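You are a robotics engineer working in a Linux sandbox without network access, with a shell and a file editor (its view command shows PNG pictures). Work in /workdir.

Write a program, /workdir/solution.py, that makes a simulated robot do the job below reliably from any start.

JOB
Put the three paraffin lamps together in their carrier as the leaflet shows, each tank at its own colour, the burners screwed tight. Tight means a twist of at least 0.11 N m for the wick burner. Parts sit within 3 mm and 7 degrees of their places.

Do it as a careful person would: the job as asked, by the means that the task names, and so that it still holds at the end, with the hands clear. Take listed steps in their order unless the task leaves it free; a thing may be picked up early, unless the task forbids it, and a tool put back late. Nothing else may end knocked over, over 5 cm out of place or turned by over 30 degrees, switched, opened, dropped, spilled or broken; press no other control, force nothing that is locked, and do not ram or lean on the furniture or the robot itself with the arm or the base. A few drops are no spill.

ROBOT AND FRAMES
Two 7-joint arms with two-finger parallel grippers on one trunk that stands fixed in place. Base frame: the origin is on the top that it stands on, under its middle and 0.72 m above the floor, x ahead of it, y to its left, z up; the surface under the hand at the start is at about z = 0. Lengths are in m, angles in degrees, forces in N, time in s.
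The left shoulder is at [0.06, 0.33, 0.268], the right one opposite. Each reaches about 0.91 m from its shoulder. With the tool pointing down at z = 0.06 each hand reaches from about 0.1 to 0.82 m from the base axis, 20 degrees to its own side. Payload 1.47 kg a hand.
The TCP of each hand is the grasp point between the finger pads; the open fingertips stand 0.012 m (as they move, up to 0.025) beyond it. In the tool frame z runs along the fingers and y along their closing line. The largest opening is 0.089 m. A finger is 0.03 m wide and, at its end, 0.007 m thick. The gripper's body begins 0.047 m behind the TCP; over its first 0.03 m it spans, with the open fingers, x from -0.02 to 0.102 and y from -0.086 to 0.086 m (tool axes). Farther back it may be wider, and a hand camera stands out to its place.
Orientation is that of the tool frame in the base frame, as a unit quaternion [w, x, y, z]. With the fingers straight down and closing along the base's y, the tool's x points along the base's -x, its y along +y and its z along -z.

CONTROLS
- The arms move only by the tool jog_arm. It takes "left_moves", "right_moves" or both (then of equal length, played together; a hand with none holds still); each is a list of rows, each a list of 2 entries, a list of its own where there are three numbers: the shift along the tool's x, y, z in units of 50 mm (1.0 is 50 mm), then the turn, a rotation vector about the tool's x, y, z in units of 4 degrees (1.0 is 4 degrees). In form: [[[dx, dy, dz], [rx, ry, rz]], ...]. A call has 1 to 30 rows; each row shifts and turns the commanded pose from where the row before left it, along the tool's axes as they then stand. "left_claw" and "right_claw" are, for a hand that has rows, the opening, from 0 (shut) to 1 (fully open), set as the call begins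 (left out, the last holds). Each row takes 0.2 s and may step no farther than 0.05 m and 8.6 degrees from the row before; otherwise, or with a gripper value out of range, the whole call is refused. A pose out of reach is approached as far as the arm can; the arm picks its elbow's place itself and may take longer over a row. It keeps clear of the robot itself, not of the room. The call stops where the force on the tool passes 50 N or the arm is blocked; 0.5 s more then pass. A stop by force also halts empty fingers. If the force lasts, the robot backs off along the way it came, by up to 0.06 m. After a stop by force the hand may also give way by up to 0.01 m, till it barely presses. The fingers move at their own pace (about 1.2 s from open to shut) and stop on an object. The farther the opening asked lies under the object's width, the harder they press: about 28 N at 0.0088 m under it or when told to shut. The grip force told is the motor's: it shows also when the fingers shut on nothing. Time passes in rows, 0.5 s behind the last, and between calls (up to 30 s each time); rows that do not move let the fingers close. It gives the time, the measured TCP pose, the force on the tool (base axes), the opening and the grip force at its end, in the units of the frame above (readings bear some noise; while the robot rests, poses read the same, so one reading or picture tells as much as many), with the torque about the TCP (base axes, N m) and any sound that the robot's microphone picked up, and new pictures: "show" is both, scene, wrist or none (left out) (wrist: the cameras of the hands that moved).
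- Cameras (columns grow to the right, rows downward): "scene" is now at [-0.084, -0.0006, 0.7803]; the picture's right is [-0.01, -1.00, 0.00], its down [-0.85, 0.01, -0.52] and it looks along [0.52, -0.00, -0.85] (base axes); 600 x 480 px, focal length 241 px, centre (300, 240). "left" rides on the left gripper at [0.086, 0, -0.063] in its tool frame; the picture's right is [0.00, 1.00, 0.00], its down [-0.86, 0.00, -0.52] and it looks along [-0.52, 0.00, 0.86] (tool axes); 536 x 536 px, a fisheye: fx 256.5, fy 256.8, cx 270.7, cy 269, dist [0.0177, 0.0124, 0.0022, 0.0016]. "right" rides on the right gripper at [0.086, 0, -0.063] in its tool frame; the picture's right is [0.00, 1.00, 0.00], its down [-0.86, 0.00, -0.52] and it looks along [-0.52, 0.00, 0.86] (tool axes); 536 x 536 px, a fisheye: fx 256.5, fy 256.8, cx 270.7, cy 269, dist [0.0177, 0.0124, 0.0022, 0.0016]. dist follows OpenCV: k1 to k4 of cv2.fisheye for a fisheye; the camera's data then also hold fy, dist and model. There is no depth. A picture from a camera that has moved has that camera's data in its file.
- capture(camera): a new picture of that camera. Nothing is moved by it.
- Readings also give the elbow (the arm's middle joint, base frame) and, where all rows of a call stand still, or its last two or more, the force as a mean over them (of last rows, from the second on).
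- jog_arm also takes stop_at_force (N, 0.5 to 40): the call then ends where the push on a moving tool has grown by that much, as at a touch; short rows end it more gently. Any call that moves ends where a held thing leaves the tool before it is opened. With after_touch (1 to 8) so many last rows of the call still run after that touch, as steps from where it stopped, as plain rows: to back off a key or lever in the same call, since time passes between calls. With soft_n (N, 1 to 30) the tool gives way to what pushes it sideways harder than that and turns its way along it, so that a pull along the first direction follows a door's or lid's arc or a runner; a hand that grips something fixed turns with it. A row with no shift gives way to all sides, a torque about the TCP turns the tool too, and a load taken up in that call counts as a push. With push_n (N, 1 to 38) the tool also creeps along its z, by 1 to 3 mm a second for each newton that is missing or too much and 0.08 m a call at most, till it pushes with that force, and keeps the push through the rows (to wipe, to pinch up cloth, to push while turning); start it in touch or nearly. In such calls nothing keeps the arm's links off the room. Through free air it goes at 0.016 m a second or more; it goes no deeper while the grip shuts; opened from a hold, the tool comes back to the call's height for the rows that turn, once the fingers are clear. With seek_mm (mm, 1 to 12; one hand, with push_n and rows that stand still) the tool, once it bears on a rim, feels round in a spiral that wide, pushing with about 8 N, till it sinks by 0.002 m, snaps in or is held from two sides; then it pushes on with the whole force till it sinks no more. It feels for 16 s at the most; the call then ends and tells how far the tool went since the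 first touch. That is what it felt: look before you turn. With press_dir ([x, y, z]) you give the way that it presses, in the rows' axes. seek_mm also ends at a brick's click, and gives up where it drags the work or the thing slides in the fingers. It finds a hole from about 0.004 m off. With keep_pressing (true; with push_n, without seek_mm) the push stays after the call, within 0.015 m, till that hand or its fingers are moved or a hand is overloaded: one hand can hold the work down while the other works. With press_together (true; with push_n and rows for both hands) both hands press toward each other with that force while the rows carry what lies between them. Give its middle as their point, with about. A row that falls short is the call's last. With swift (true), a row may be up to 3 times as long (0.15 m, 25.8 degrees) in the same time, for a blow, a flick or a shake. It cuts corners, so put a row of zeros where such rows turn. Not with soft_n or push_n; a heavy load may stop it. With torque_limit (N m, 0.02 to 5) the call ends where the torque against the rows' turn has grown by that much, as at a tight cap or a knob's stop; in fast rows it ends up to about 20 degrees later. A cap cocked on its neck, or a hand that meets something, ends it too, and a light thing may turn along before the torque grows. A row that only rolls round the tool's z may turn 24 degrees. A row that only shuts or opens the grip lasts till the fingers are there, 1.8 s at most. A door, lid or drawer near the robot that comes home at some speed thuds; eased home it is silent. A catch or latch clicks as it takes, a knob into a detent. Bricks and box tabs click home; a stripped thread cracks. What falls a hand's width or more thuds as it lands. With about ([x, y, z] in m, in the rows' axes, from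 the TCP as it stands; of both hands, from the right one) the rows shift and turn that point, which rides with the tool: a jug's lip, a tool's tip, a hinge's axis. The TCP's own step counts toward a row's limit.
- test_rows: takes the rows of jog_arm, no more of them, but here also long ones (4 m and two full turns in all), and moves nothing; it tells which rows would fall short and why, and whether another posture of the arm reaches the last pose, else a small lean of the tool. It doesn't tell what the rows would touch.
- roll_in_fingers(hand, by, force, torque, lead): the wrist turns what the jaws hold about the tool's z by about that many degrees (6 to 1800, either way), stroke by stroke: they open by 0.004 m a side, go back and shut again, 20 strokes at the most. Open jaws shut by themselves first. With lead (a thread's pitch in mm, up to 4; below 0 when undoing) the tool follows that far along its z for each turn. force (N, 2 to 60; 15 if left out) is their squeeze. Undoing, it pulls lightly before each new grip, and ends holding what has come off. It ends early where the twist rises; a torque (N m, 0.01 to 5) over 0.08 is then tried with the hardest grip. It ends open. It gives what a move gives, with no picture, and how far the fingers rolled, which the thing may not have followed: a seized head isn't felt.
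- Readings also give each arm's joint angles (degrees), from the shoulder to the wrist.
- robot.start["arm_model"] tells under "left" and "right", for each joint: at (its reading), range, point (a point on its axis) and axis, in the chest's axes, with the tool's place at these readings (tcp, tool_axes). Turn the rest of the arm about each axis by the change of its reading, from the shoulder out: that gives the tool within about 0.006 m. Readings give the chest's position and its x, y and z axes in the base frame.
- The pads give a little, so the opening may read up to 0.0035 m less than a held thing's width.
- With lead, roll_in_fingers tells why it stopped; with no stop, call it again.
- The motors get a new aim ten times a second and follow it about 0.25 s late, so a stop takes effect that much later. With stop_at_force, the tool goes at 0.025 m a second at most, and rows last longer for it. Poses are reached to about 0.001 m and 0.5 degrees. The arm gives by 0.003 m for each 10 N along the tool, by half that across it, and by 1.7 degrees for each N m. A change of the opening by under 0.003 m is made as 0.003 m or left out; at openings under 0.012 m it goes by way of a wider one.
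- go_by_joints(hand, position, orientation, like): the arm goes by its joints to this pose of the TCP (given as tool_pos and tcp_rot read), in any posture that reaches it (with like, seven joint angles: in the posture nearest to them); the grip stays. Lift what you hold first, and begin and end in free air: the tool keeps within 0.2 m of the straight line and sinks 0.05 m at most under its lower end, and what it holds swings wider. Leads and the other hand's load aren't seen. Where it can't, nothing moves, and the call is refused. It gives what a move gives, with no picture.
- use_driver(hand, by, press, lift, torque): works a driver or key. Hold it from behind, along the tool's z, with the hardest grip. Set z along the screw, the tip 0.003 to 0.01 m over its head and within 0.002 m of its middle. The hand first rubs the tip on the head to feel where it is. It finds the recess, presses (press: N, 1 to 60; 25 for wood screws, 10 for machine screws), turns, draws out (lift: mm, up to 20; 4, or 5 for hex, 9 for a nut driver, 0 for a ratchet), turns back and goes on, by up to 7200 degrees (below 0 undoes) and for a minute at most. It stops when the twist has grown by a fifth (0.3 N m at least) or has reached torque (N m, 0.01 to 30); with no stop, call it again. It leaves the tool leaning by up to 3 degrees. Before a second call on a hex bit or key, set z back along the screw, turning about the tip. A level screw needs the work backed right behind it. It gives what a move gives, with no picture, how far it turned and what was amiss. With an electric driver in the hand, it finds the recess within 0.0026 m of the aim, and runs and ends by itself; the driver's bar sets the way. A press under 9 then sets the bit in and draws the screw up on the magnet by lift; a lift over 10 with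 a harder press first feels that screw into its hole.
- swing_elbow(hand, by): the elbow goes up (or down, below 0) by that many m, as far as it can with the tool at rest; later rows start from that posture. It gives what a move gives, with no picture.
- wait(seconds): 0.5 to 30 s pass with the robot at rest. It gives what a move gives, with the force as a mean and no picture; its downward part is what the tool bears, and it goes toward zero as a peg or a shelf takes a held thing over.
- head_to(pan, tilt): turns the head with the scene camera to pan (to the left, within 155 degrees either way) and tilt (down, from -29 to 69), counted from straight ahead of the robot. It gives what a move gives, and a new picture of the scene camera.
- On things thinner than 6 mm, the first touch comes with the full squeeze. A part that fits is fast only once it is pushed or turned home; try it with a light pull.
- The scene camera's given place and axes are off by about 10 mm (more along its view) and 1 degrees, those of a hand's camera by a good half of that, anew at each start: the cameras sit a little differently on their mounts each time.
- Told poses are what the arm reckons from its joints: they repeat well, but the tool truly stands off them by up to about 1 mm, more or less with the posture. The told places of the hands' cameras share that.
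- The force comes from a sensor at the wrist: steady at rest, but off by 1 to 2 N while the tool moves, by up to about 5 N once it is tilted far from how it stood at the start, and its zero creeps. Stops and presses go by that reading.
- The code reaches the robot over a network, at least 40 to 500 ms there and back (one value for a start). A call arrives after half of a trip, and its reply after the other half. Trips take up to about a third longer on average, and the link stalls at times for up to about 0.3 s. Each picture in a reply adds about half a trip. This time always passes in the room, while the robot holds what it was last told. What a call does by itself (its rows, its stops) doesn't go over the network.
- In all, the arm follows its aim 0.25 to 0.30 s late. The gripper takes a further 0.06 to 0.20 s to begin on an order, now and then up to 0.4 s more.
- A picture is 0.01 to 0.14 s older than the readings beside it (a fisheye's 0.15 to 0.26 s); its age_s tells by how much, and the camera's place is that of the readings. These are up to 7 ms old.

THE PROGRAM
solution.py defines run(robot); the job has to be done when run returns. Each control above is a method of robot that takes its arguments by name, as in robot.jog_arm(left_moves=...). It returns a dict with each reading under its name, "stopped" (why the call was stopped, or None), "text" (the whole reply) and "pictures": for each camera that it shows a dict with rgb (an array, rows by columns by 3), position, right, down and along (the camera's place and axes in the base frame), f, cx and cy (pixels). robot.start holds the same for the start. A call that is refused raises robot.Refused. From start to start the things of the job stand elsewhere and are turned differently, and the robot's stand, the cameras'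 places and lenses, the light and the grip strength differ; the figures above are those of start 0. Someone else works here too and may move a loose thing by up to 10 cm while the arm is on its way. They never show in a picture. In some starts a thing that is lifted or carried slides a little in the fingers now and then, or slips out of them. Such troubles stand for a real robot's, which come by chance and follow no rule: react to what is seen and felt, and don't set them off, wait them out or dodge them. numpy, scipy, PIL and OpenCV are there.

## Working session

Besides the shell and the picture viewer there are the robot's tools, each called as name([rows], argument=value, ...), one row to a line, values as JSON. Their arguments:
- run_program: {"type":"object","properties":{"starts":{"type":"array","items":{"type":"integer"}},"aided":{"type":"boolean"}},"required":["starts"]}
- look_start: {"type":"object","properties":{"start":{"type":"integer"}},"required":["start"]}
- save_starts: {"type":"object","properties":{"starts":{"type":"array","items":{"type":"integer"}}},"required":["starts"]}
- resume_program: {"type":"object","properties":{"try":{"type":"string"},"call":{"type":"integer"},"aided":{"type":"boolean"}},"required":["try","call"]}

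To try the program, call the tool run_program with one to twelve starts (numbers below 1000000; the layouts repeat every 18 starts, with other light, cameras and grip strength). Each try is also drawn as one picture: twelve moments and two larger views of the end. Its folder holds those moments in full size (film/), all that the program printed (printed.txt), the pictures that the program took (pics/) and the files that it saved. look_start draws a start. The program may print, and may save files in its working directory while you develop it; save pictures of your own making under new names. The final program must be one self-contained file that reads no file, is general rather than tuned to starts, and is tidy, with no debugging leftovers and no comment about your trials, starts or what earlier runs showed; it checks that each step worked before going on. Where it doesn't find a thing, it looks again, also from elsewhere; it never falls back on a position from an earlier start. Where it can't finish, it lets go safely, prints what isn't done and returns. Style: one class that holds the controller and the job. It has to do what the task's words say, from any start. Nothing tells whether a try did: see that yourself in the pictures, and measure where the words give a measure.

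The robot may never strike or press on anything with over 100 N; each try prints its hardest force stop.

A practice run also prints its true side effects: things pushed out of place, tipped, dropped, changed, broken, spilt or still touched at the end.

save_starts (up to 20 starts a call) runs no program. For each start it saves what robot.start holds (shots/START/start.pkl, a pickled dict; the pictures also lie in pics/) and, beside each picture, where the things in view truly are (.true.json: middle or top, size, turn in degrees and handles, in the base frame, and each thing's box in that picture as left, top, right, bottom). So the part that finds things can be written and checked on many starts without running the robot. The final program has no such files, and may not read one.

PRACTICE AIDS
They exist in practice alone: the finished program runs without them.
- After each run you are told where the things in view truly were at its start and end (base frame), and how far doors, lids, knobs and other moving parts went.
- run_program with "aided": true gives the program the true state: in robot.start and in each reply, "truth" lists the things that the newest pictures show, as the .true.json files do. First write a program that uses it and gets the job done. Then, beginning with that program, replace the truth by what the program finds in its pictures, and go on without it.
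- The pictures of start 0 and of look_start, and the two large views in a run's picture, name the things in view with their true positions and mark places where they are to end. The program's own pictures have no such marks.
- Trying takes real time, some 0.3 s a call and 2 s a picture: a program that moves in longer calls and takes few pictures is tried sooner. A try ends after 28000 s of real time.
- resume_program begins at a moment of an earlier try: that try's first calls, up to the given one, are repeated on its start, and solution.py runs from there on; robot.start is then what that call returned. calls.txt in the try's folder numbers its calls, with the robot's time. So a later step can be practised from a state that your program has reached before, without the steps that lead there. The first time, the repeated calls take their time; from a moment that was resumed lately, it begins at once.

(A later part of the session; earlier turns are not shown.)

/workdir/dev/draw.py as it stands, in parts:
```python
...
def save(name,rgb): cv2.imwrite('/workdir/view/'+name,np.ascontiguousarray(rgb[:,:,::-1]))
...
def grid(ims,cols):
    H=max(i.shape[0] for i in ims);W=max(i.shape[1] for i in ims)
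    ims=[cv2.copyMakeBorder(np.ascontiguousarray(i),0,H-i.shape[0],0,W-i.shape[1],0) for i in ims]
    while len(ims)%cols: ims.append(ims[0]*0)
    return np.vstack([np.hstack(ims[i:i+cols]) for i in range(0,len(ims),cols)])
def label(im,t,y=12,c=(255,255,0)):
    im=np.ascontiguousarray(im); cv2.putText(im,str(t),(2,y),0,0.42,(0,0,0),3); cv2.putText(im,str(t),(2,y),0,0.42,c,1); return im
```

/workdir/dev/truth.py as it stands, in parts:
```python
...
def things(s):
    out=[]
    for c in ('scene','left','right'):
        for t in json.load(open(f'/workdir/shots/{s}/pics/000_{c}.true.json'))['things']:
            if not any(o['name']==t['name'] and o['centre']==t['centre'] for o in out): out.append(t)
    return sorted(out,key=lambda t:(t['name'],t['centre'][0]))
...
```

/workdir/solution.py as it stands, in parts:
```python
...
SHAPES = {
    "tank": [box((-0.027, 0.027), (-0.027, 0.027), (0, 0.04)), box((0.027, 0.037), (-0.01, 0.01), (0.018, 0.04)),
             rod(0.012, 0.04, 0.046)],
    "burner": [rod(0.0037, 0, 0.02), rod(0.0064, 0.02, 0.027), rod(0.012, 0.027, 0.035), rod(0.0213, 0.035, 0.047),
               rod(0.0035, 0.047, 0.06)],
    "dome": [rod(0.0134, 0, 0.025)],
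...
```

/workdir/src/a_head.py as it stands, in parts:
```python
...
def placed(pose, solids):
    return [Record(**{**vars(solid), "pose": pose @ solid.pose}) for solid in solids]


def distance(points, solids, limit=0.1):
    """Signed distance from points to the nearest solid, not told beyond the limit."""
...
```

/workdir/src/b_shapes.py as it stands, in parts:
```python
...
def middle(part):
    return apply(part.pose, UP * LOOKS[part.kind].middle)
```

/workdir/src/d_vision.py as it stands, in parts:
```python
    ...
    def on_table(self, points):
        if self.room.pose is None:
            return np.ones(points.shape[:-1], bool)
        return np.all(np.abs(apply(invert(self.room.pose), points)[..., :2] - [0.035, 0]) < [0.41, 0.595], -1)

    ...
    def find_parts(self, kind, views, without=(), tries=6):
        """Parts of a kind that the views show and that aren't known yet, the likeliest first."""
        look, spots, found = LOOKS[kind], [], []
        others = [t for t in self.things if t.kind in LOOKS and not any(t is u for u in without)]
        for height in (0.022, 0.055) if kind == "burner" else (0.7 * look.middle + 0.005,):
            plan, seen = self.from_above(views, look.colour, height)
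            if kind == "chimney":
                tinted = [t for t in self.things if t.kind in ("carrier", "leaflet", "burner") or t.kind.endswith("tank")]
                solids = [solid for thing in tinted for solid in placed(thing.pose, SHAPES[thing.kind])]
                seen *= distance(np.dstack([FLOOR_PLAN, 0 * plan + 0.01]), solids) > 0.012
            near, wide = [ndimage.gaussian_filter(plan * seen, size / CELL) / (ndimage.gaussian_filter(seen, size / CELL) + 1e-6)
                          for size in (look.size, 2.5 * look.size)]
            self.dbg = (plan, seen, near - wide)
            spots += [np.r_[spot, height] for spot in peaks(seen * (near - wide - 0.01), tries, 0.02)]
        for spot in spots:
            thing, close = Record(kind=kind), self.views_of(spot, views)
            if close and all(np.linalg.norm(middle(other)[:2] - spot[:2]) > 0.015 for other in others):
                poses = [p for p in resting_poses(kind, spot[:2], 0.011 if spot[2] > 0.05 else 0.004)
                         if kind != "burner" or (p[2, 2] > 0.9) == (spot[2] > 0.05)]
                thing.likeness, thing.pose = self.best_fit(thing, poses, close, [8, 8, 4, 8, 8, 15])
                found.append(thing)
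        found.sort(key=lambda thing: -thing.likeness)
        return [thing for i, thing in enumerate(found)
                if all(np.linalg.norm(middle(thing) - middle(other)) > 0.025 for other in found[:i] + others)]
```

View /workdir/start0/pics/000_scene.png

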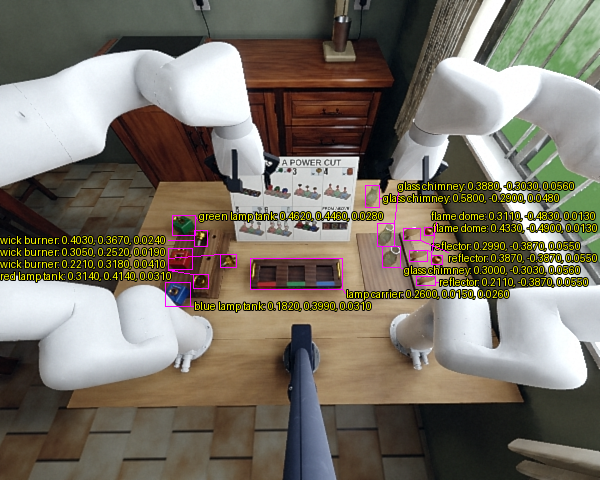

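```bash
cd /workdir; cat dev/truth.py; cat > /tmp/lay.py <<'E'
import sys; sys.path.insert(0,'/workdir/dev')
from truth import things
import numpy as np
for n in range(18):
    T=things(n); s=''
    car=[t for t in T if 'carrier' in t['name']][0]
    print(n,'car',np.round(car['centre'][:2],3),car['yaw'])
    for key in('tank','wick','dome','glass'):
        print('   ',key,' '.join('(%.2f,%.2f z%.0f t%d)'%(t['centre'][0],t['centre'][1],t['foot_top_z'][0]*1e3,t['tilt']) for t in T if key in t['name'] and 'rack' not in t['name'] and 'board' not in t['name']),end='' if key in('tank','dome') else '\n')
E
python /tmp/lay.py
```

```text
import json,glob
def things(s):
    out=[]
    for c in ('scene','left','right'):
        for t in json.load(open(f'/workdir/shots/{s}/pics/000_{c}.true.json'))['things']:
            if not any(o['name']==t['name'] and o['centre']==t['centre'] for o in out): out.append(t)
    return sorted(out,key=lambda t:(t['name'],t['centre'][0]))
if __name__=='__main__':
    import pickle
    for s in range(18):
        d=pickle.load(open(f'/workdir/shots/{s}/start.pkl','rb'))
        print('==',s,d['left_tool_pos'],d['right_tool_pos'],d.get('head pan, tilt'))
        for t in things(s):
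            print('  ',t['name'][:12].ljust(12),t['centre'],t['yaw'],t['tilt'], {k:v for k,v in t.items() if k not in('name','centre','yaw','tilt','box','size','foot_top_z')} or '')
0 car [0.26  0.015] -90.0
    tank (0.18,0.40 z8 t0) (0.46,0.45 z-1 t10) (0.31,0.41 z8 t0)    wick (0.22,0.32 z11 t0) (0.30,0.25 z-10 t74) (0.40,0.37 z-12 t62)
    dome (0.19,-0.51 z0 t0) (0.31,-0.48 z0 t0) (0.43,-0.49 z0 t0)    glass (0.30,-0.30 z8 t0) (0.39,-0.30 z8 t0) (0.58,-0.29 z0 t0)
1 car [ 0.31  -0.035] -90.0
    tank (0.24,0.33 z8 t0) (0.49,0.36 z-1 t11) (0.49,0.47 z0 t0)    wick (0.26,0.24 z11 t0) (0.34,0.29 z-12 t62) (0.49,0.23 z-10 t74)
    dome (0.16,-0.46 z0 t0) (0.17,-0.35 z0 t0) (0.60,-0.29 z0 t0)    glass (0.27,-0.57 z0 t0) (0.35,-0.35 z8 t0) (0.43,-0.34 z8 t0)
2 car [0.31  0.065] -90.0
    tank (0.29,0.49 z8 t0) (0.60,0.48 z0 t0) (0.41,0.55 z0 t0)    wick (0.26,0.34 z11 t0) (0.39,0.40 z-9 t62) (0.51,0.39 z-24 t62)
    dome (0.24,-0.41 z0 t0) (0.33,-0.13 z0 t0) (0.40,0.01 z0 t0)    glass (0.18,-0.33 z0 t0) (0.35,-0.25 z8 t0) (0.44,-0.26 z8 t0)
3 car [0.26  0.115] -90.0
    tank (0.21,0.57 z-1 t12) (0.45,0.57 z-1 t15) (0.32,0.58 z-2 t9)    wick (0.23,0.40 z11 t0) (0.32,0.40 z11 t0) (0.49,0.40 z-20 t62)
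    dome (0.34,-0.07 z0 t0) (0.35,0.04 z0 t0) (0.47,-0.34 z0 t0)    glass (0.06,-0.22 z0 t0) (0.30,-0.20 z8 t0) (0.46,-0.40 z0 t0)
4 car [0.26  0.015] -90.0
    tank (0.25,0.42 z8 t0) (0.45,0.40 z8 t0) (0.33,0.41 z8 t0)    wick (0.23,0.31 z11 t0) (0.32,0.31 z11 t0) (0.35,0.22 z-20 t62)
    dome (0.20,-0.54 z0 t0) (0.36,-0.07 z0 t0) (0.57,-0.30 z0 t0)    glass (0.21,-0.30 z8 t0) (0.30,-0.30 z8 t0) (0.50,-0.48 z0 t0)
5 car [0.26  0.115] -90.0
    tank (0.18,0.52 z8 t0) (0.40,0.49 z8 t0) (0.28,0.50 z8 t0)    wick (0.19,0.40 z11 t0) (0.33,0.34 z-10 t74) (0.37,0.40 z11 t0)
    dome (0.20,-0.21 z8 t0) (0.29,-0.07 z0 t0) (0.52,-0.22 z0 t0)    glass (0.22,-0.38 z0 t0) (0.30,-0.20 z8 t0) (0.55,-0.32 z0 t0)
6 car [ 0.26  -0.085] -90.0
    tank (0.23,0.33 z8 t0) (0.46,0.31 z-1 t11) (0.32,0.33 z8 t0)    wick (0.22,0.23 z11 t0) (0.37,0.11 z-20 t62) (0.40,0.22 z11 t0)
    dome (0.20,-0.64 z0 t0) (0.35,-0.21 z0 t0) (0.47,-0.60 z0 t0)    glass (0.12,-0.62 z0 t0) (0.30,-0.40 z8 t0) (0.57,-0.44 z0 t0)
7 car [ 0.31  -0.085] -90.0
    tank (0.28,0.34 z8 t0) (0.49,0.35 z-1 t13) (0.39,0.42 z0 t0)    wick (0.26,0.19 z11 t0) (0.35,0.19 z11 t0) (0.51,0.14 z-21 t62)
    dome (0.36,-0.58 z0 t0) (0.40,-0.28 z0 t0) (0.44,-0.40 z8 t0)    glass (0.15,-0.59 z0 t0) (0.35,-0.40 z8 t0) (0.63,-0.54 z0 t0)
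8 car [ 0.26  -0.035] -90.0
    tank (0.21,0.39 z8 t0) (0.45,0.34 z-2 t10) (0.30,0.34 z8 t0)    wick (0.18,0.29 z-16 t62) (0.33,0.13 z-20 t62) (0.39,0.24 z11 t0)
    dome (0.13,-0.46 z0 t0) (0.20,-0.55 z0 t0) (0.34,-0.28 z8 t0)    glass (0.30,-0.35 z8 t0) (0.53,-0.33 z0 t0) (0.53,-0.40 z0 t0)
9 car [ 0.31  -0.035] -90.0
    tank (0.24,0.37 z8 t0) (0.50,0.42 z-3 t12) (0.35,0.38 z8 t0)    wick (0.28,0.27 z11 t0) (0.42,0.18 z-24 t62) (0.50,0.28 z-13 t75)
    dome (0.20,-0.41 z0 t0) (0.40,0.01 z0 t0) (0.56,-0.39 z0 t0)    glass (0.26,-0.52 z0 t0) (0.35,-0.35 z8 t0) (0.38,-0.23 z0 t0)
10 car [0.31  0.015] -90.0
    tank (0.25,0.47 z-1 t11) (0.46,0.42 z8 t0) (0.37,0.43 z8 t0)    wick (0.26,0.30 z11 t0) (0.38,0.26 z-8 t83) (0.51,0.38 z-24 t62)
    dome (0.32,-0.48 z0 t0) (0.41,-0.13 z0 t0) (0.57,-0.24 z0 t0)    glass (0.13,-0.49 z0 t0) (0.35,-0.30 z8 t0) (0.43,-0.29 z8 t0)
11 car [ 0.315 -0.037] -90.0
    tank (0.22,0.42 z-1 t13) (0.58,0.27 z0 t0) (0.35,0.44 z-2 t8)    wick (0.24,0.26 z11 t0) (0.33,0.26 z11 t0) (0.38,0.31 z-12 t62)
    dome (0.37,-0.57 z0 t0) (0.41,-0.31 z8 t0) (0.45,-0.52 z0 t0)    glass (0.35,-0.35 z8 t0) (0.52,-0.53 z0 t0) (0.56,-0.40 z0 t0)
12 car [0.26  0.115] -90.0
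    tank (0.20,0.51 z8 t0) (0.45,0.50 z-1 t10) (0.30,0.50 z8 t0)    wick (0.20,0.44 z-12 t62) (0.29,0.44 z-12 t62) (0.45,0.41 z-24 t62)
    dome (0.18,-0.40 z0 t0) (0.27,-0.14 z8 t0) (0.36,-0.23 z8 t0)    glass (0.07,-0.22 z0 t0) (0.30,-0.20 z8 t0) (0.56,-0.28 z0 t0)
13 car [0.26  0.115] -90.0
    tank (0.16,0.56 z-1 t12) (0.41,0.48 z8 t0) (0.30,0.51 z8 t0)    wick (0.21,0.41 z11 t0) (0.28,0.36 z-18 t75) (0.43,0.37 z-18 t75)
    dome (0.27,-0.10 z-2 t25) (0.35,-0.07 z0 t0) (0.44,-0.14 z0 t22)    glass (0.30,-0.20 z8 t0) (0.33,-0.38 z0 t0) (0.54,-0.21 z-9 t98)
14 car [ 0.31  -0.035] -90.0
    tank (0.24,0.34 z8 t0) (0.49,0.42 z0 t11) (0.36,0.47 z0 t0)    wick (0.26,0.24 z11 t0) (0.38,0.29 z-16 t62) (0.49,0.20 z-20 t62)
    dome (0.18,-0.39 z0 t0) (0.37,-0.56 z0 t0) (0.57,-0.36 z0 t0)    glass (0.35,-0.35 z8 t0) (0.53,-0.45 z0 t0) (0.60,-0.53 z0 t0)
15 car [ 0.26  -0.185] -90.0
    tank (0.07,0.18 z0 t0) (0.52,0.17 z0 t0) (0.27,0.24 z8 t0)    wick (0.21,0.09 z11 t0) (0.30,0.09 z11 t0) (0.35,0.14 z-9 t62)
    dome (0.14,-0.59 z0 t0) (0.36,-0.43 z8 t0) (0.40,-0.71 z0 t0)    glass (0.19,-0.67 z0 t0) (0.30,-0.50 z8 t0) (0.46,-0.71 z0 t0)
16 car [0.31  0.015] -90.0
    tank (0.30,0.52 z0 t0) (0.46,0.47 z0 t8) (0.31,0.40 z8 t0)    wick (0.24,0.34 z-12 t62) (0.35,0.29 z11 t0) (0.52,0.35 z-20 t62)
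    dome (0.32,-0.42 z8 t0) (0.41,-0.10 z0 t0) (0.51,-0.37 z0 t0)    glass (0.34,-0.31 z8 t0) (0.35,-0.23 z8 t0) (0.59,-0.37 z0 t0)
17 car [ 0.31  -0.035] -90.0
    tank (0.25,0.42 z0 t8) (0.51,0.33 z-1 t8) (0.40,0.41 z-4 t16)    wick (0.24,0.30 z-12 t62) (0.35,0.24 z11 t0) (0.44,0.24 z11 t0)
    dome (0.17,-0.45 z0 t0) (0.29,-0.35 z8 t0) (0.40,-0.29 z8 t0)    glass (0.35,-0.35 z8 t0) (0.40,-0.15 z0 t0) (0.59,-0.31 z-16 t98)
```

```bash
cd /workdir; ls runs/003_start0 runs/004_start0 runs/004_start0/pics runs/006_start0/pics runs/007_start0/pics runs/008_start0/pics | head -150; cat runs/008_start0/printed.txt | head -60
```

```text
runs/003_start0:
calls.txt
film
film.png
pics
printed.txt
s000_left_leaf0.pkl
s001_left_leaf1.pkl
s002_left_leaf2.pkl
s003_left_leaf3.pkl
s004_left_leaf4.pkl
s005_left_leaf5.pkl
s006_left_car0.pkl
s007_left_car1.pkl
s008_left_red0.pkl
s009_left_red1.pkl
s010_left_red2.pkl
s011_left_red3.pkl
s012_left_bur0.pkl
s013_left_bur1.pkl
s014_left_bur2.pkl
s015_left_bur3.pkl
s016_left_bur4.pkl
s017_left_bur5.pkl
s018_right_chim0.pkl
s019_right_chim1.pkl
s020_right_refl0.pkl
s021_right_dome0.pkl
s022_right_dome1.pkl
s023_right_chim2.pkl
solution.py

runs/004_start0:
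calls.txt
film
film.png
pics
printed.txt
s000_left_settle.pkl
s001_left_settle.pkl
s002_left_settle.pkl
s003_left_settle.pkl
s004_left_cal0.pkl
s005_left_cal1.pkl
s006_left_cal2.pkl
s007_left_cal3.pkl
s008_left_cal4.pkl
s009_left_cal5.pkl
s010_left_cal6.pkl
s011_left_cal7.pkl
s012_left_cal8.pkl
s013_left_cal9.pkl
s014_right_cal0.pkl
s015_right_cal1.pkl
s016_right_cal2.pkl
s017_right_cal3.pkl
s018_right_cal4.pkl
s019_right_cal5.pkl
s020_right_cal6.pkl
s021_right_cal7.pkl
s022_right_cal8.pkl
s023_right_cal9.pkl
s024_right_grip_front.pkl
s025_right_grip_front0.054.pkl
s026_left_own0.054.pkl
s027_right_grip_front0.03.pkl
s028_left_own0.03.pkl
s029_right_grip_front0.0.pkl
s030_left_own0.0.pkl
s031_right_grip_side.pkl
s032_scene_grip.pkl
s033_right_grip_45.pkl
solution.py
t_show.pkl

runs/004_start0/pics:
000_left.json
000_left.png
000_right.json
000_right.png
000_scene.json
000_scene.png
007_left.json
007_left.png
009_left.json
009_left.png
011_left.json
011_left.png
013_left.json
013_left.png
015_left.json
015_left.png
019_left.json
019_left.png
022_left.json
022_left.png
026_left.json
026_left.png
030_left.json
030_left.png
034_left.json
034_left.png
037_left.json
037_left.png
042_left.json
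042_left.png
045_left.json
045_left.png
049_left.json
049_left.png
053_left.json
053_left.png
060_right.json
060_right.png
063_right.json
063_right.png
067_right.json
067_right.png
071_right.json
071_right.png
075_right.json
075_right.png
078_right.json
078_right.png
082_right.json
082_right.png
086_right.json
086_right.png
090_right.json
090_right.png
094_right.json
094_right.png
102_right.json
102_right.png
105_right.json
105_right.png
106_left.json
106_left.png
110_right.json
110_right.png
111_left.json
111_left.png
114_right.json
114_right.png
115_left.json
115_left.png
120_right.json
120_right.png
121_scene.json
121_scene.png
goto right [ 0.3  -0.1   0.25] [ 45. -28.  -1. 140.  -0.  68. -46.] [46.2, -27.9, -2.1, 139.7, -1.2, 68.2, -45.3] 2.3 [ 0.3 -0.6 -0.1]
goto right [ 0.2752 -0.3733  0.1851] [   4.  -55.  -14.  164.  -12.   70. -150.] [4.2, -55.1, -14.5, 164.7, -12.4, 69.8, -149.7] 2.9 [-0.4189 -0.03   -0.6   ]
goto right [ 0.299  -0.387   0.1825] [ -13.  -45.   -0.  162.   -0.   64. -103.] [-12.0, -45.5, -1.3, 161.7, -1.1, 63.7, -102.2] 2.1 [0.2    0.     0.3186]
at t 233.7 p [0.2991, -0.3864, 0.0923] F [-0.7, -0.4, 0.0] T [0.07, -0.11, 0.02] w 0.0248 0.1 [("right joints allow a turn about the tool's z of", [320.0, -120.0]), ('hardest press of base, trunk or arm so far', '55 N'), ('stops so far', 1)] 
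grip t 235.4 p [0.2993, -0.3864, 0.0924] F [-0.3, -0.5, 0.0] T [0.07, -0.11, 0.02] w 0.0032 25.1 [("right joints allow a turn about the tool's z of", [320.0, -120.0]), ('hardest press of base, trunk or arm so far', '55 N'), ('stops so far', 1)] 
lifted t 237.2 p [0.2987, -0.3876, 0.193] F [-0.7, 0.1, -0.3] T [-0.01, -0.11, 0.01] w 0.0032 24.6 [("right joints allow a turn about the tool's z of", [350.0, -140.0]), ('hardest press of base, trunk or arm so far', '55 N'), ('stops so far', 1)] 
goto right [ 0.25 -0.05  0.24] [ 43. -27.  12. 140.   6.  66. -39.] [42.6, -26.8, 11.7, 139.9, 5.7, 66.5, -39.4] 2.6 [-0.6  0.4  0.3]
goto left [0.25   0.0507 0.2327] [ 20. -50.  12. 171.  80.  57.  72.] [20.5, -50.3, 11.4, 171.2, 80.1, 56.5, 71.8] 2.6 [ 0.3     0.1492 -0.2297]
goto left [0.3  0.38 0.3 ] [-33. -49.  14. 143.  11.  85. 155.] [-34.0, -49.5, 14.5, 143.0, 11.1, 85.5, 154.8] 2.5 [0.  0.7 0. ]
goto right [0.2883 0.113  0.19  ] [ 60.   8.   3. 114.  -0.  58. -27.] [53.5, 7.7, 9.6, 114.2, -1.4, 58.2, -26.2] 1.6 [-0.1  0.3 -0.1]
STOPPED jog_arm stopped in row 18 (right hand): the force on the tool changed by as much as was asked; the commanded pose now lies on the row's line, as far along as the tool got
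lower t 261.2 p [0.2886, 0.113, 0.1202] F [-1.0, 0.0, 0.7] T [0.0, -0.09, 0.01] w 0.0032 25.5 [("right joints allow a turn about the tool's z of", [210.0, -150.0]), ('hardest press of base, trunk or arm so far', '55 N'), ('stops so far', 1)] stopped in row 18 (right hand): the force on the tool changed by as much as was asked; the commanded pose now lies on the row's line, as far along as the tool got
 t 262.3 p [0.2886, 0.1131, 0.1202] F [-0.9, -0.1, 0.6] T [-0.01, -0.09, 0.01] w 0.0032 25.1 [('hardest press of base, trunk or arm so far', '55 N'), ('stops so far', 1)] 
     red lamp tank [0.261, 0.112, 0.037] -89.0 0 [0.014, 0.06]
     reflector [0.21, -0.387, 0.055] -90.0 1 [0.008, 0.101]
     reflector [0.288, 0.113, 0.083] -90.0 0 [0.036, 0.129]
     reflector [0.386, -0.387, 0.055] -90.0 1 [0.008, 0.101]
     red lamp tank [0.261, 0.112, 0.037] -89.0 0 [0.014, 0.06]
     reflector [0.21, -0.387, 0.055] -90.0 1 [0.008, 0.101]
     reflector [0.285, 0.113, 0.082] -89.0 5 [0.036, 0.129]
     reflector [0.386, -0.387, 0.055] -90.0 1 [0.008, 0.101]
goto right [ 0.3  -0.1   0.25] [ 48. -28.  -3. 140.  -2.  68. -45.] [47.5, -28.1, -3.2, 139.7, -1.6, 68.2, -44.9] 2.0 [-0.1 -0.2 -0.2]
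goto right [ 0.3    -0.303   0.1986] [ 12. -48.  -5. 160.  -4.  68. -80.] [12.6, -47.8, -5.4, 160.0, -4.4, 67.7, -79.2] 2.0 [-0.3     0.     -0.3187]
at t 271.7 p [0.3003, -0.3034, 0.109] F [-0.6, -0.2, 0.2] T [0.04, -0.1, 0.02] w 0.0508 0.1 [("right joints allow a turn about the tool's z of", [300.0, -140.0]), ('hardest press of base, trunk or arm so far', '55 N'), ('stops so far', 1)] 
grip t 273.2 p [0.3003, -0.3034, 0.1091] F [-0.6, -0.2, 0.2] T [0.02, -0.11, 0.02] w 0.0296 28.1 [("right joints allow a turn about the tool's z of", [300.0, -140.0]), ('hardest press of base, trunk or arm so far', '55 N'), ('stops so far', 1)] 
lifted t 275.3 p [0.3002, -0.3023, 0.2483] F [-0.8, -0.2, -0.5] T [0.04, -0.13, 0.01] w 0.0296 28.2 [("right joints allow a turn about the tool's z of", [250.0, -180.0]), ('hardest press of base, trunk or arm so far', '55 N'), ('stops so far', 1)] 
goto right [ 0.25 -0.05  0.24] [ 48. -26.   7. 140.   3.  66. -37.] [47.6, -26.4, 7.3, 140.1, 3.7, 66.1, -37.4] 2.1 [-0.6  0.9 -0.3]
goto left [0.25   0.0507 0.2327] [ 22. -50.  11. 171.  80.  56.  72.] [22.0, -50.2, 10.2, 171.3, 79.8, 55.5, 71.6] 2.5 [-0.2     0.2492 -0.1297]
goto left [0.3  0.38 0.3 ] [-32. -49.  13. 143.  10.  85. 156.] [-33.4, -49.1, 14.4, 142.8, 10.7, 85.5, 155.3] 2.5 [0.5 0.3 0.4]
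goto right [0.2563 0.113  0.25  ] [  67.    2.   -1.  111.    0.   67. -114.] [66.5, 1.9, -0.3, 111.1, -0.1, 66.8, -113.6] 1.6 [-0.6 -0.1 -0.4]
STOPPED jog_arm stopped in row 11 (right hand): the force on the tool changed by as much as was asked; the commanded pose now lies on the row's line, as far along as the tool got
lower t 295.4 p [0.2563, 0.1132, 0.1724] F [-0.8, 0.0, 0.6] T [0.02, -0.13, 0.01] w 0.0296 27.8 [("right joints allow a turn about the tool's z of", [290.0, -60.0]), ('hardest press of base, trunk or arm so far', '55 N'), ('stops so far', 1)] stopped in row 11 (right hand): the force on the tool changed by as much as was asked; the commanded pose now lies on the row's line, as far along as the tool got
 t 296.5 p [0.2563, 0.1132, 0.1724] F [-0.9, 0.1, 0.4] T [0.0, -0.14, 0.02] w 0.0296 28.2 [('hardest press of base, trunk or arm so far', '55 N'), ('stops so far', 1)] 
     red lamp tank [0.261, 0.112, 0.037] -89.0 0 [0.014, 0.06]
     glass chimney [0.58, -0.29, 0.048] 160.0 0 [0.0, 0.096]
     glass chimney [0.256, 0.113, 0.119] 0.0 1 [0.071, 0.168]
     glass chimney [0.387, -0.303, 0.056] -90.0 0 [0.008, 0.104]
     red lamp tank [0.261, 0.112, 0.037] -89.0 0 [0.014, 0.06]
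     flame dome [0.192, -0.513, 0.013] -21.0 0 [0.0, 0.025]
     glass chimney [0.58, -0.29, 0.048] 160.0 0 [0.0, 0.096]
     reflector [0.21, -0.387, 0.055] -90.0 1 [0.008, 0.101]
     flame dome [0.433, -0.49, 0.013] 162.0 0 [0.0, 0.025]
     glass chimney [0.256, 0.111, 0.119] 0.0 0 [0.071, 0.167]
     reflector [0.285, 0.113, 0.082] -89.0 5 [0.036, 0.129]
     flame dome [0.257, 0.112, 0.084] 126.0 0 [0.071, 0.096]
     glass chimney [0.387, -0.303, 0.056] -90.0 0 [0.008, 0.104]
     reflector [0.386, -0.387, 0.055] -90.0 1 [0.008, 0.101]
     wick burner [0.256, 0.112, 0.063] -1.0 0 [0.033, 0.093]
     wick burner [0.305, 0.252, 0.019] 117.0 74 [-0.01, 0.048]
     wick burner [0.403, 0.367, 0.024] 145.0 62 [-0.012, 0.061]
goto right [0.168 0.11  0.207] [ 81.  -3.   4. 126. -24.  57. -82.] [73.3, -3.0, 11.2, 125.9, -23.0, 57.4, -82.8] 2.0 [0.2663 0.5    0.0482]
goto right [ 0.35 -0.2   0.35] [ 30. -31.  -4. 125.  -2.  86. -64.] [29.9, -31.1, -4.1, 125.6, -2.1, 85.4, -63.5] 2.8 [ 0.3  0.7 -0.2]
goto right [ 0.35   -0.4674  0.3391] [ -5. -37.   1. 137. -30.  79. -89.] [-4.5, -37.4, 0.2, 136.7, -30.1, 79.7, -89.1] 1.6 [ 0.      0.2859 -0.0533]
goto right [ 0.35   -0.4294  0.2734] [ 12. -28.   7. 149. -51.  86. -55.] [11.7, -28.1, 7.6, 148.9, -50.4, 85.8, -55.6] 2.6 [-0.1     0.6702 -0.5193]
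goto right [ 0.35 -0.47  0.36] [ -18.  -30.   -6.  123.   -3.   87. -113.] [-16.2, -29.9, -6.9, 122.7, -3.4, 87.2, -112.1] 2.3 [ 0.5 -0.2  0.5]
```

```bash
cd /workdir; cat > /tmp/s1.py <<'E'
import sys; sys.path.insert(0,'/workdir/dev')
from draw import *
fs=sorted(glob.glob('/workdir/runs/008_start0/pics/*.png'))
print([os.path.basename(f) for f in fs])
fs=[f for f in fs if 'scene' not in f][2:]
ims=[label(cv2.imread(f)[:,:,::-1],os.path.basename(f)) for f in fs]
save('a.png',grid(ims[:12],4))
E
python /tmp/s1.py; ls runs/006_start0/pics/*.png runs/007_start0/pics/*.png | xargs -n1 basename | tr '\n' ' '
```

```text
['108_right.png', '115_right.png', '120_left.png', '122_left.png', '129_right.png', '132_right.png', '133_scene.png', '136_right.png', '137_scene.png', '144_right.png', '149_left.png', '151_left.png', '156_right.png', '158_right.png', '162_right.png', '163_scene.png', '166_right.png', '167_scene.png', '170_right.png', '174_right.png', '177_right.png', '179_right.png']
000_left.png 000_right.png 000_scene.png 009_left.png 013_left.png 019_left.png 020_scene.png 028_left.png 033_right.png 036_right.png 042_left.png 046_left.png 047_scene.png 050_scene.png 053_scene.png 055_left.png 078_right.png 084_left.png 086_left.png 089_left.png 095_right.png 099_right.png 100_scene.png 103_right.png 104_scene.png 
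```

View /workdir/view/a.png

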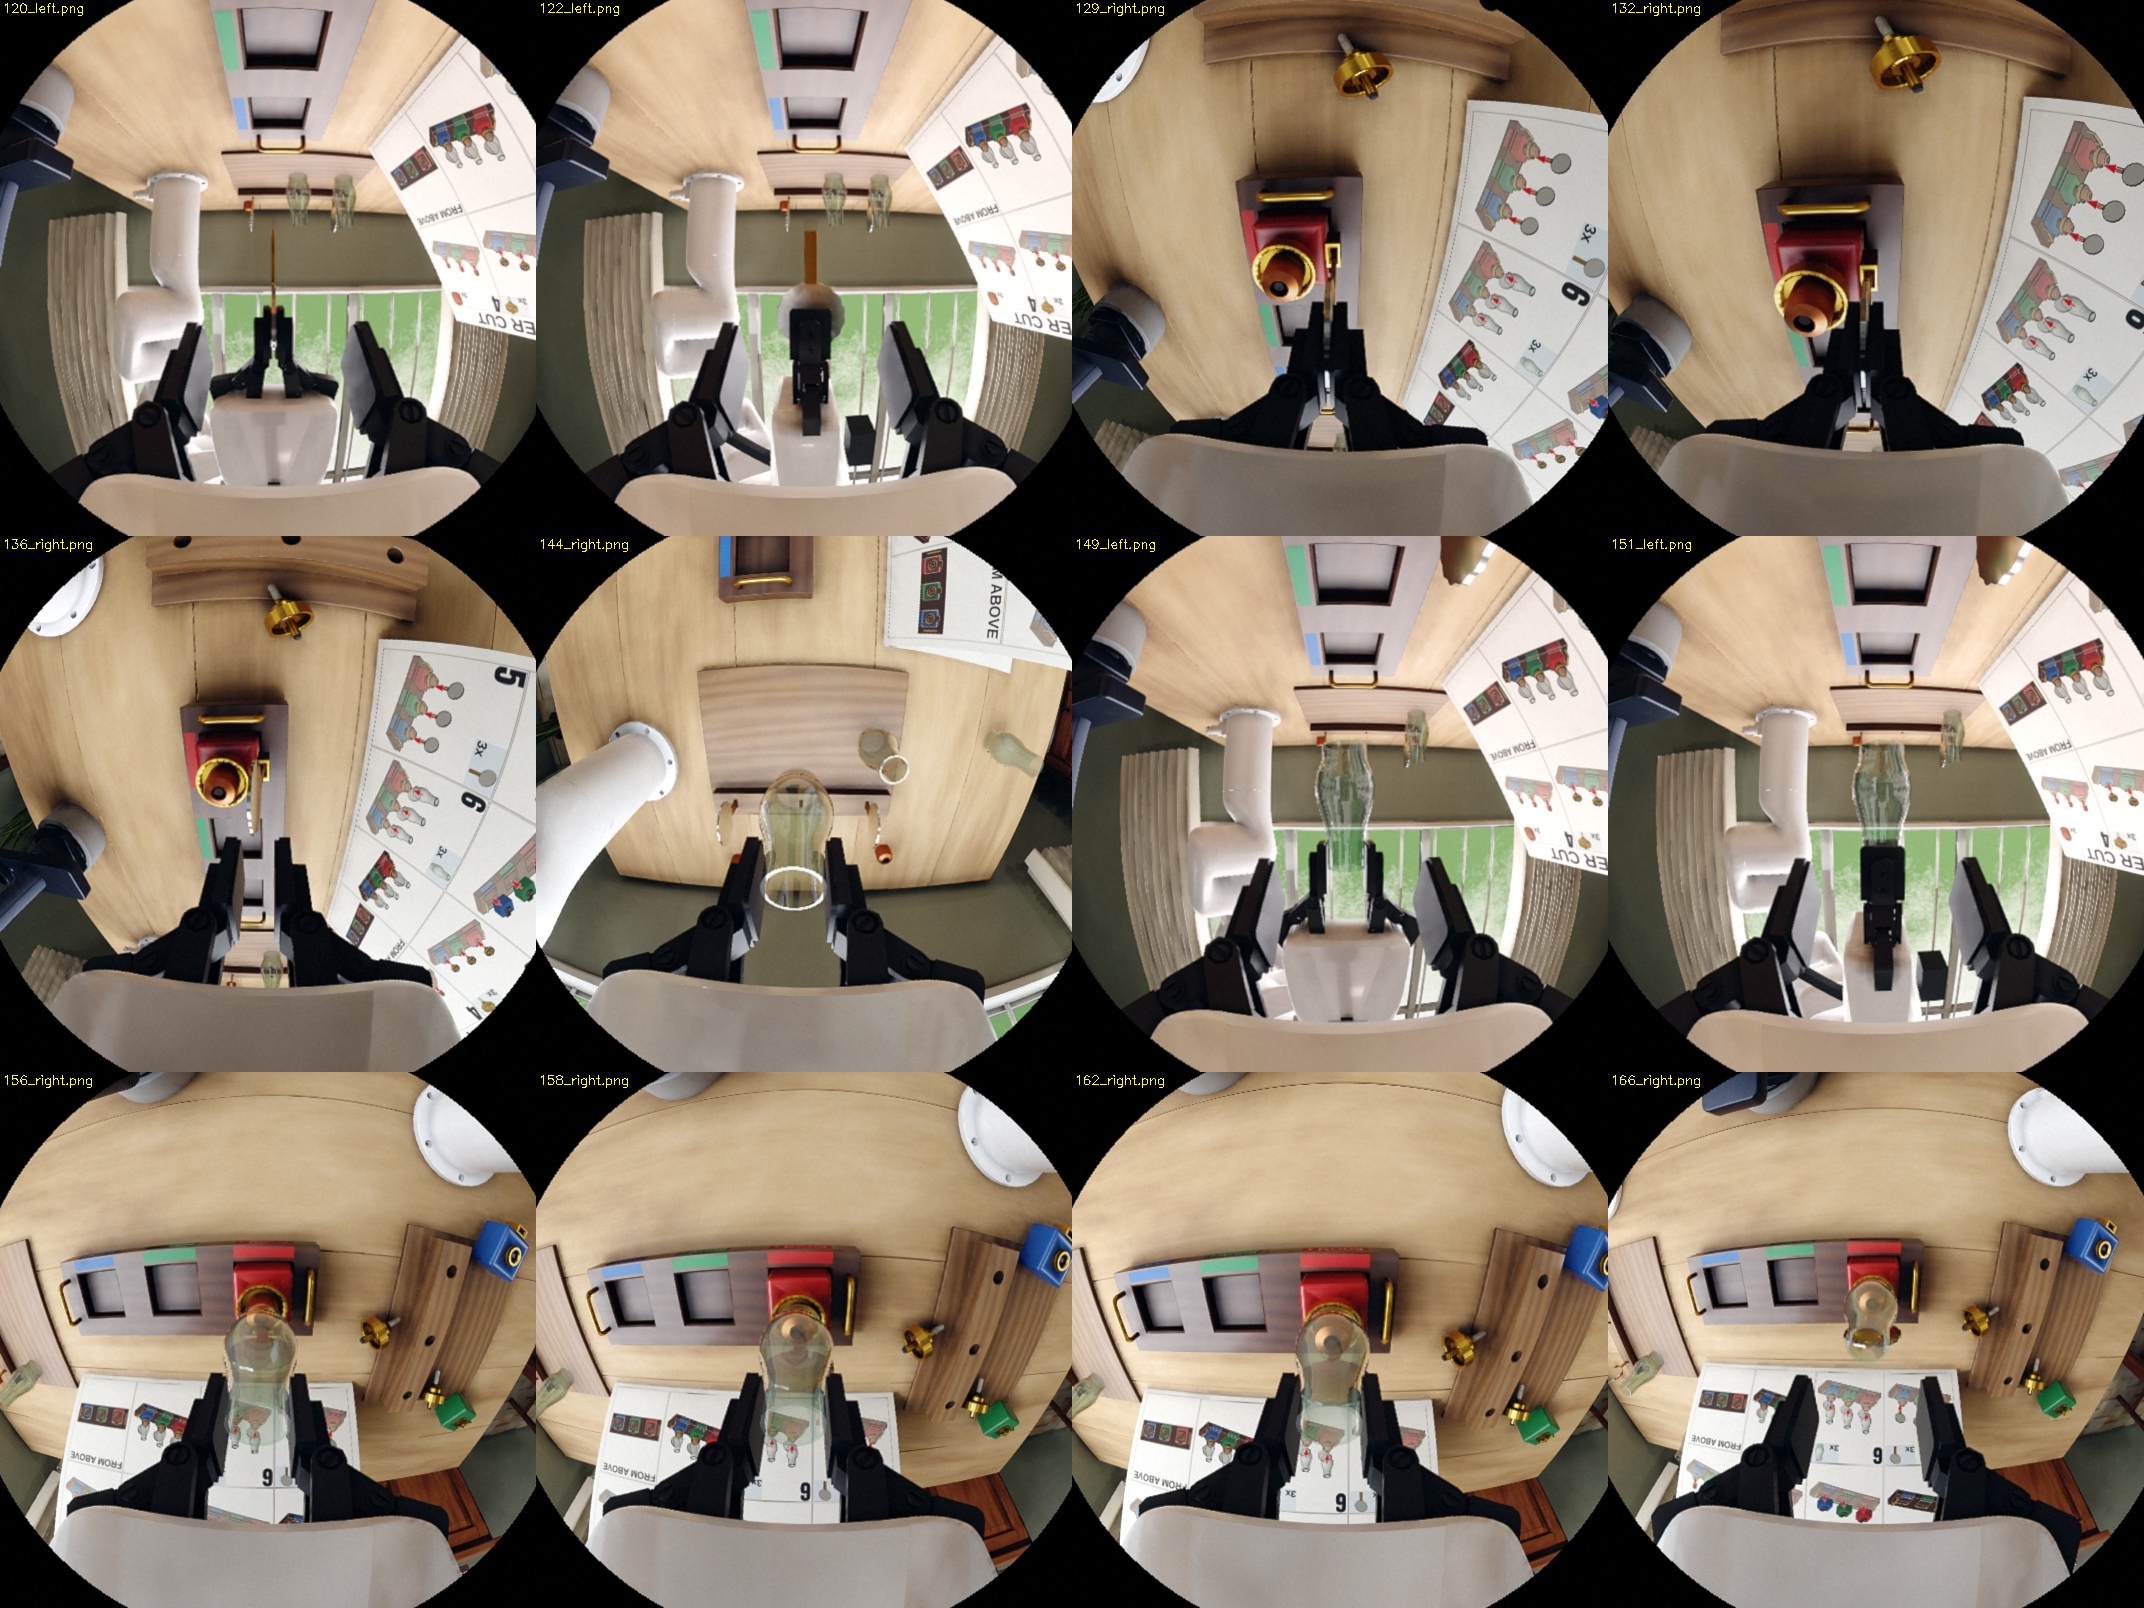

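```bash
cd /workdir; export OMP_NUM_THREADS=1 OPENBLAS_NUM_THREADS=1; python - <<'E'
import re
p='src/d_vision.py'; s=open(p).read()
s=s.replace("- [0.035, 0]) < [0.41, 0.595], -1)","- [0.05, 0]) < [0.395, 0.595], -1)")
old=s[s.index('            if kind == "chimney":\n                tinted'):s.index('            near, wide = [')]
new='''            if kind == "chimney":
                tinted = [t for t in self.things if t.kind in ("carrier", "leaflet")]
                solids = [solid for thing in tinted for solid in placed(thing.pose, SHAPES[thing.kind])]
                seen *= distance(np.dstack([FLOOR_PLAN, 0 * plan + 0.01]), solids) > 0.012
                for other in others:
                    seen *= np.linalg.norm(FLOOR_PLAN - middle(other)[:2], axis=2) > (0.055 if other.kind.endswith("tank") else 0.04 * (other.kind=="burner"))
'''
s=s.replace(old,new)
open(p,'w').write(s)
E
(timeout 500 python dev/tsurvey.py 19 20 21 23 24 26 > /tmp/a1.txt 2>&1 & timeout 500 python dev/tsurvey.py 27 28 30 31 33 35 > /tmp/a2.txt 2>&1; wait); grep -h -e == -e chimney -e Error /tmp/a1.txt /tmp/a2.txt
```

```text
== 19 carrier [ 9.5 -2.3 -0.1] -0.2 0.6
   chimney  | 0.82 e2 t1/0 | 0.81 e2 t1/0 | 0.81 e1 t1/0 | 0.50 e655 t94/0 | 0.43 e148 t104/0 10.5
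== 20 carrier [-6.8 -7.6  0. ] 0.3 0.7
   chimney  | 0.82 e2 t2/0 | 0.78 e1 t1/0 | 0.68 e2 t1/0 | 0.55 e779 t116/0 | 0.47 e519 t85/0 10.6
== 21 carrier [9.8 1.6 0. ] 1.6 0.7
   chimney  | 0.83 e1 t1/0 | 0.78 e2 t1/0 | 0.73 e6 t3/0 | 0.47 e682 t97/0 | 0.39 e593 t118/0 10.6
== 23 carrier [ 6.4 -3.5 -0.1] -0.1 0.7
   chimney  | 0.84 e1 t1/0 | 0.82 e1 t0/0 | 0.76 e1 t1/0 | 0.42 e141 t96/0 | 0.35 e612 t93/0 10.4
== 24 carrier [ -9.5 -10.7   0. ] 0.2 0.6
   chimney  | 0.87 e2 t1/0 | 0.82 e1 t1/0 | 0.57 e6 t2/0 | 0.27 e635 t6/0 | 0.23 e633 t9/0 9.7
== 26 carrier [11.2 -9.3 -0. ] 0.6 0.7
   chimney  | 0.78 e1 t1/0 | 0.57 e2 t1/0 | 0.53 e4 t1/0 | 0.51 e612 t106/0 | 0.48 e502 t86/0 10.1
== 27 carrier [ 3.6  0.3 -0.1] 0.8 0.6
   chimney  | 0.85 e1 t1/0 | 0.78 e2 t1/0 | !!0.53 e460 t115/0 | 0.49 e609 t97/0 | !!0.47 e4 t2/0 10.8
== 28 carrier [ 0.3  3.5 -0.1] -1.0 0.6
   chimney  | 0.81 e2 t1/0 | 0.76 e1 t1/0 | 0.74 e3 t1/0 | 0.56 e597 t101/0 | 0.56 e632 t88/0 10.4
== 30 carrier [-3.1  3.2  0.1] -0.4 0.7
   chimney  | 0.84 e2 t1/0 | 0.74 e6 t3/0 | 0.67 e1 t0/0 | 0.54 e283 t104/0 | 0.46 e605 t105/0 11.0
== 31 carrier [-2.6  0.9  0.1] 0.2 0.7
   chimney  | 0.92 e2 t103/98 | 0.83 e1 t0/0 | 0.82 e1 t0/0 | 0.65 e619 t103/0 | 0.47 e127 t109/0 10.5
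== 33 carrier [ 3.2 11.5  0.1] 0.1 0.6
   chimney  | 0.82 e1 t0/0 | 0.79 e1 t1/0 | 0.62 e5 t1/0 | 0.25 e427 t96/0 9.0
== 35 carrier [0.8 8.8 0.1] 0.5 0.6
   chimney  | 0.92 e2 t100/98 | 0.82 e3 t1/0 | 0.59 e2 t1/0 | 0.52 e394 t113/0 | 0.44 e428 t103/0 10.5
```

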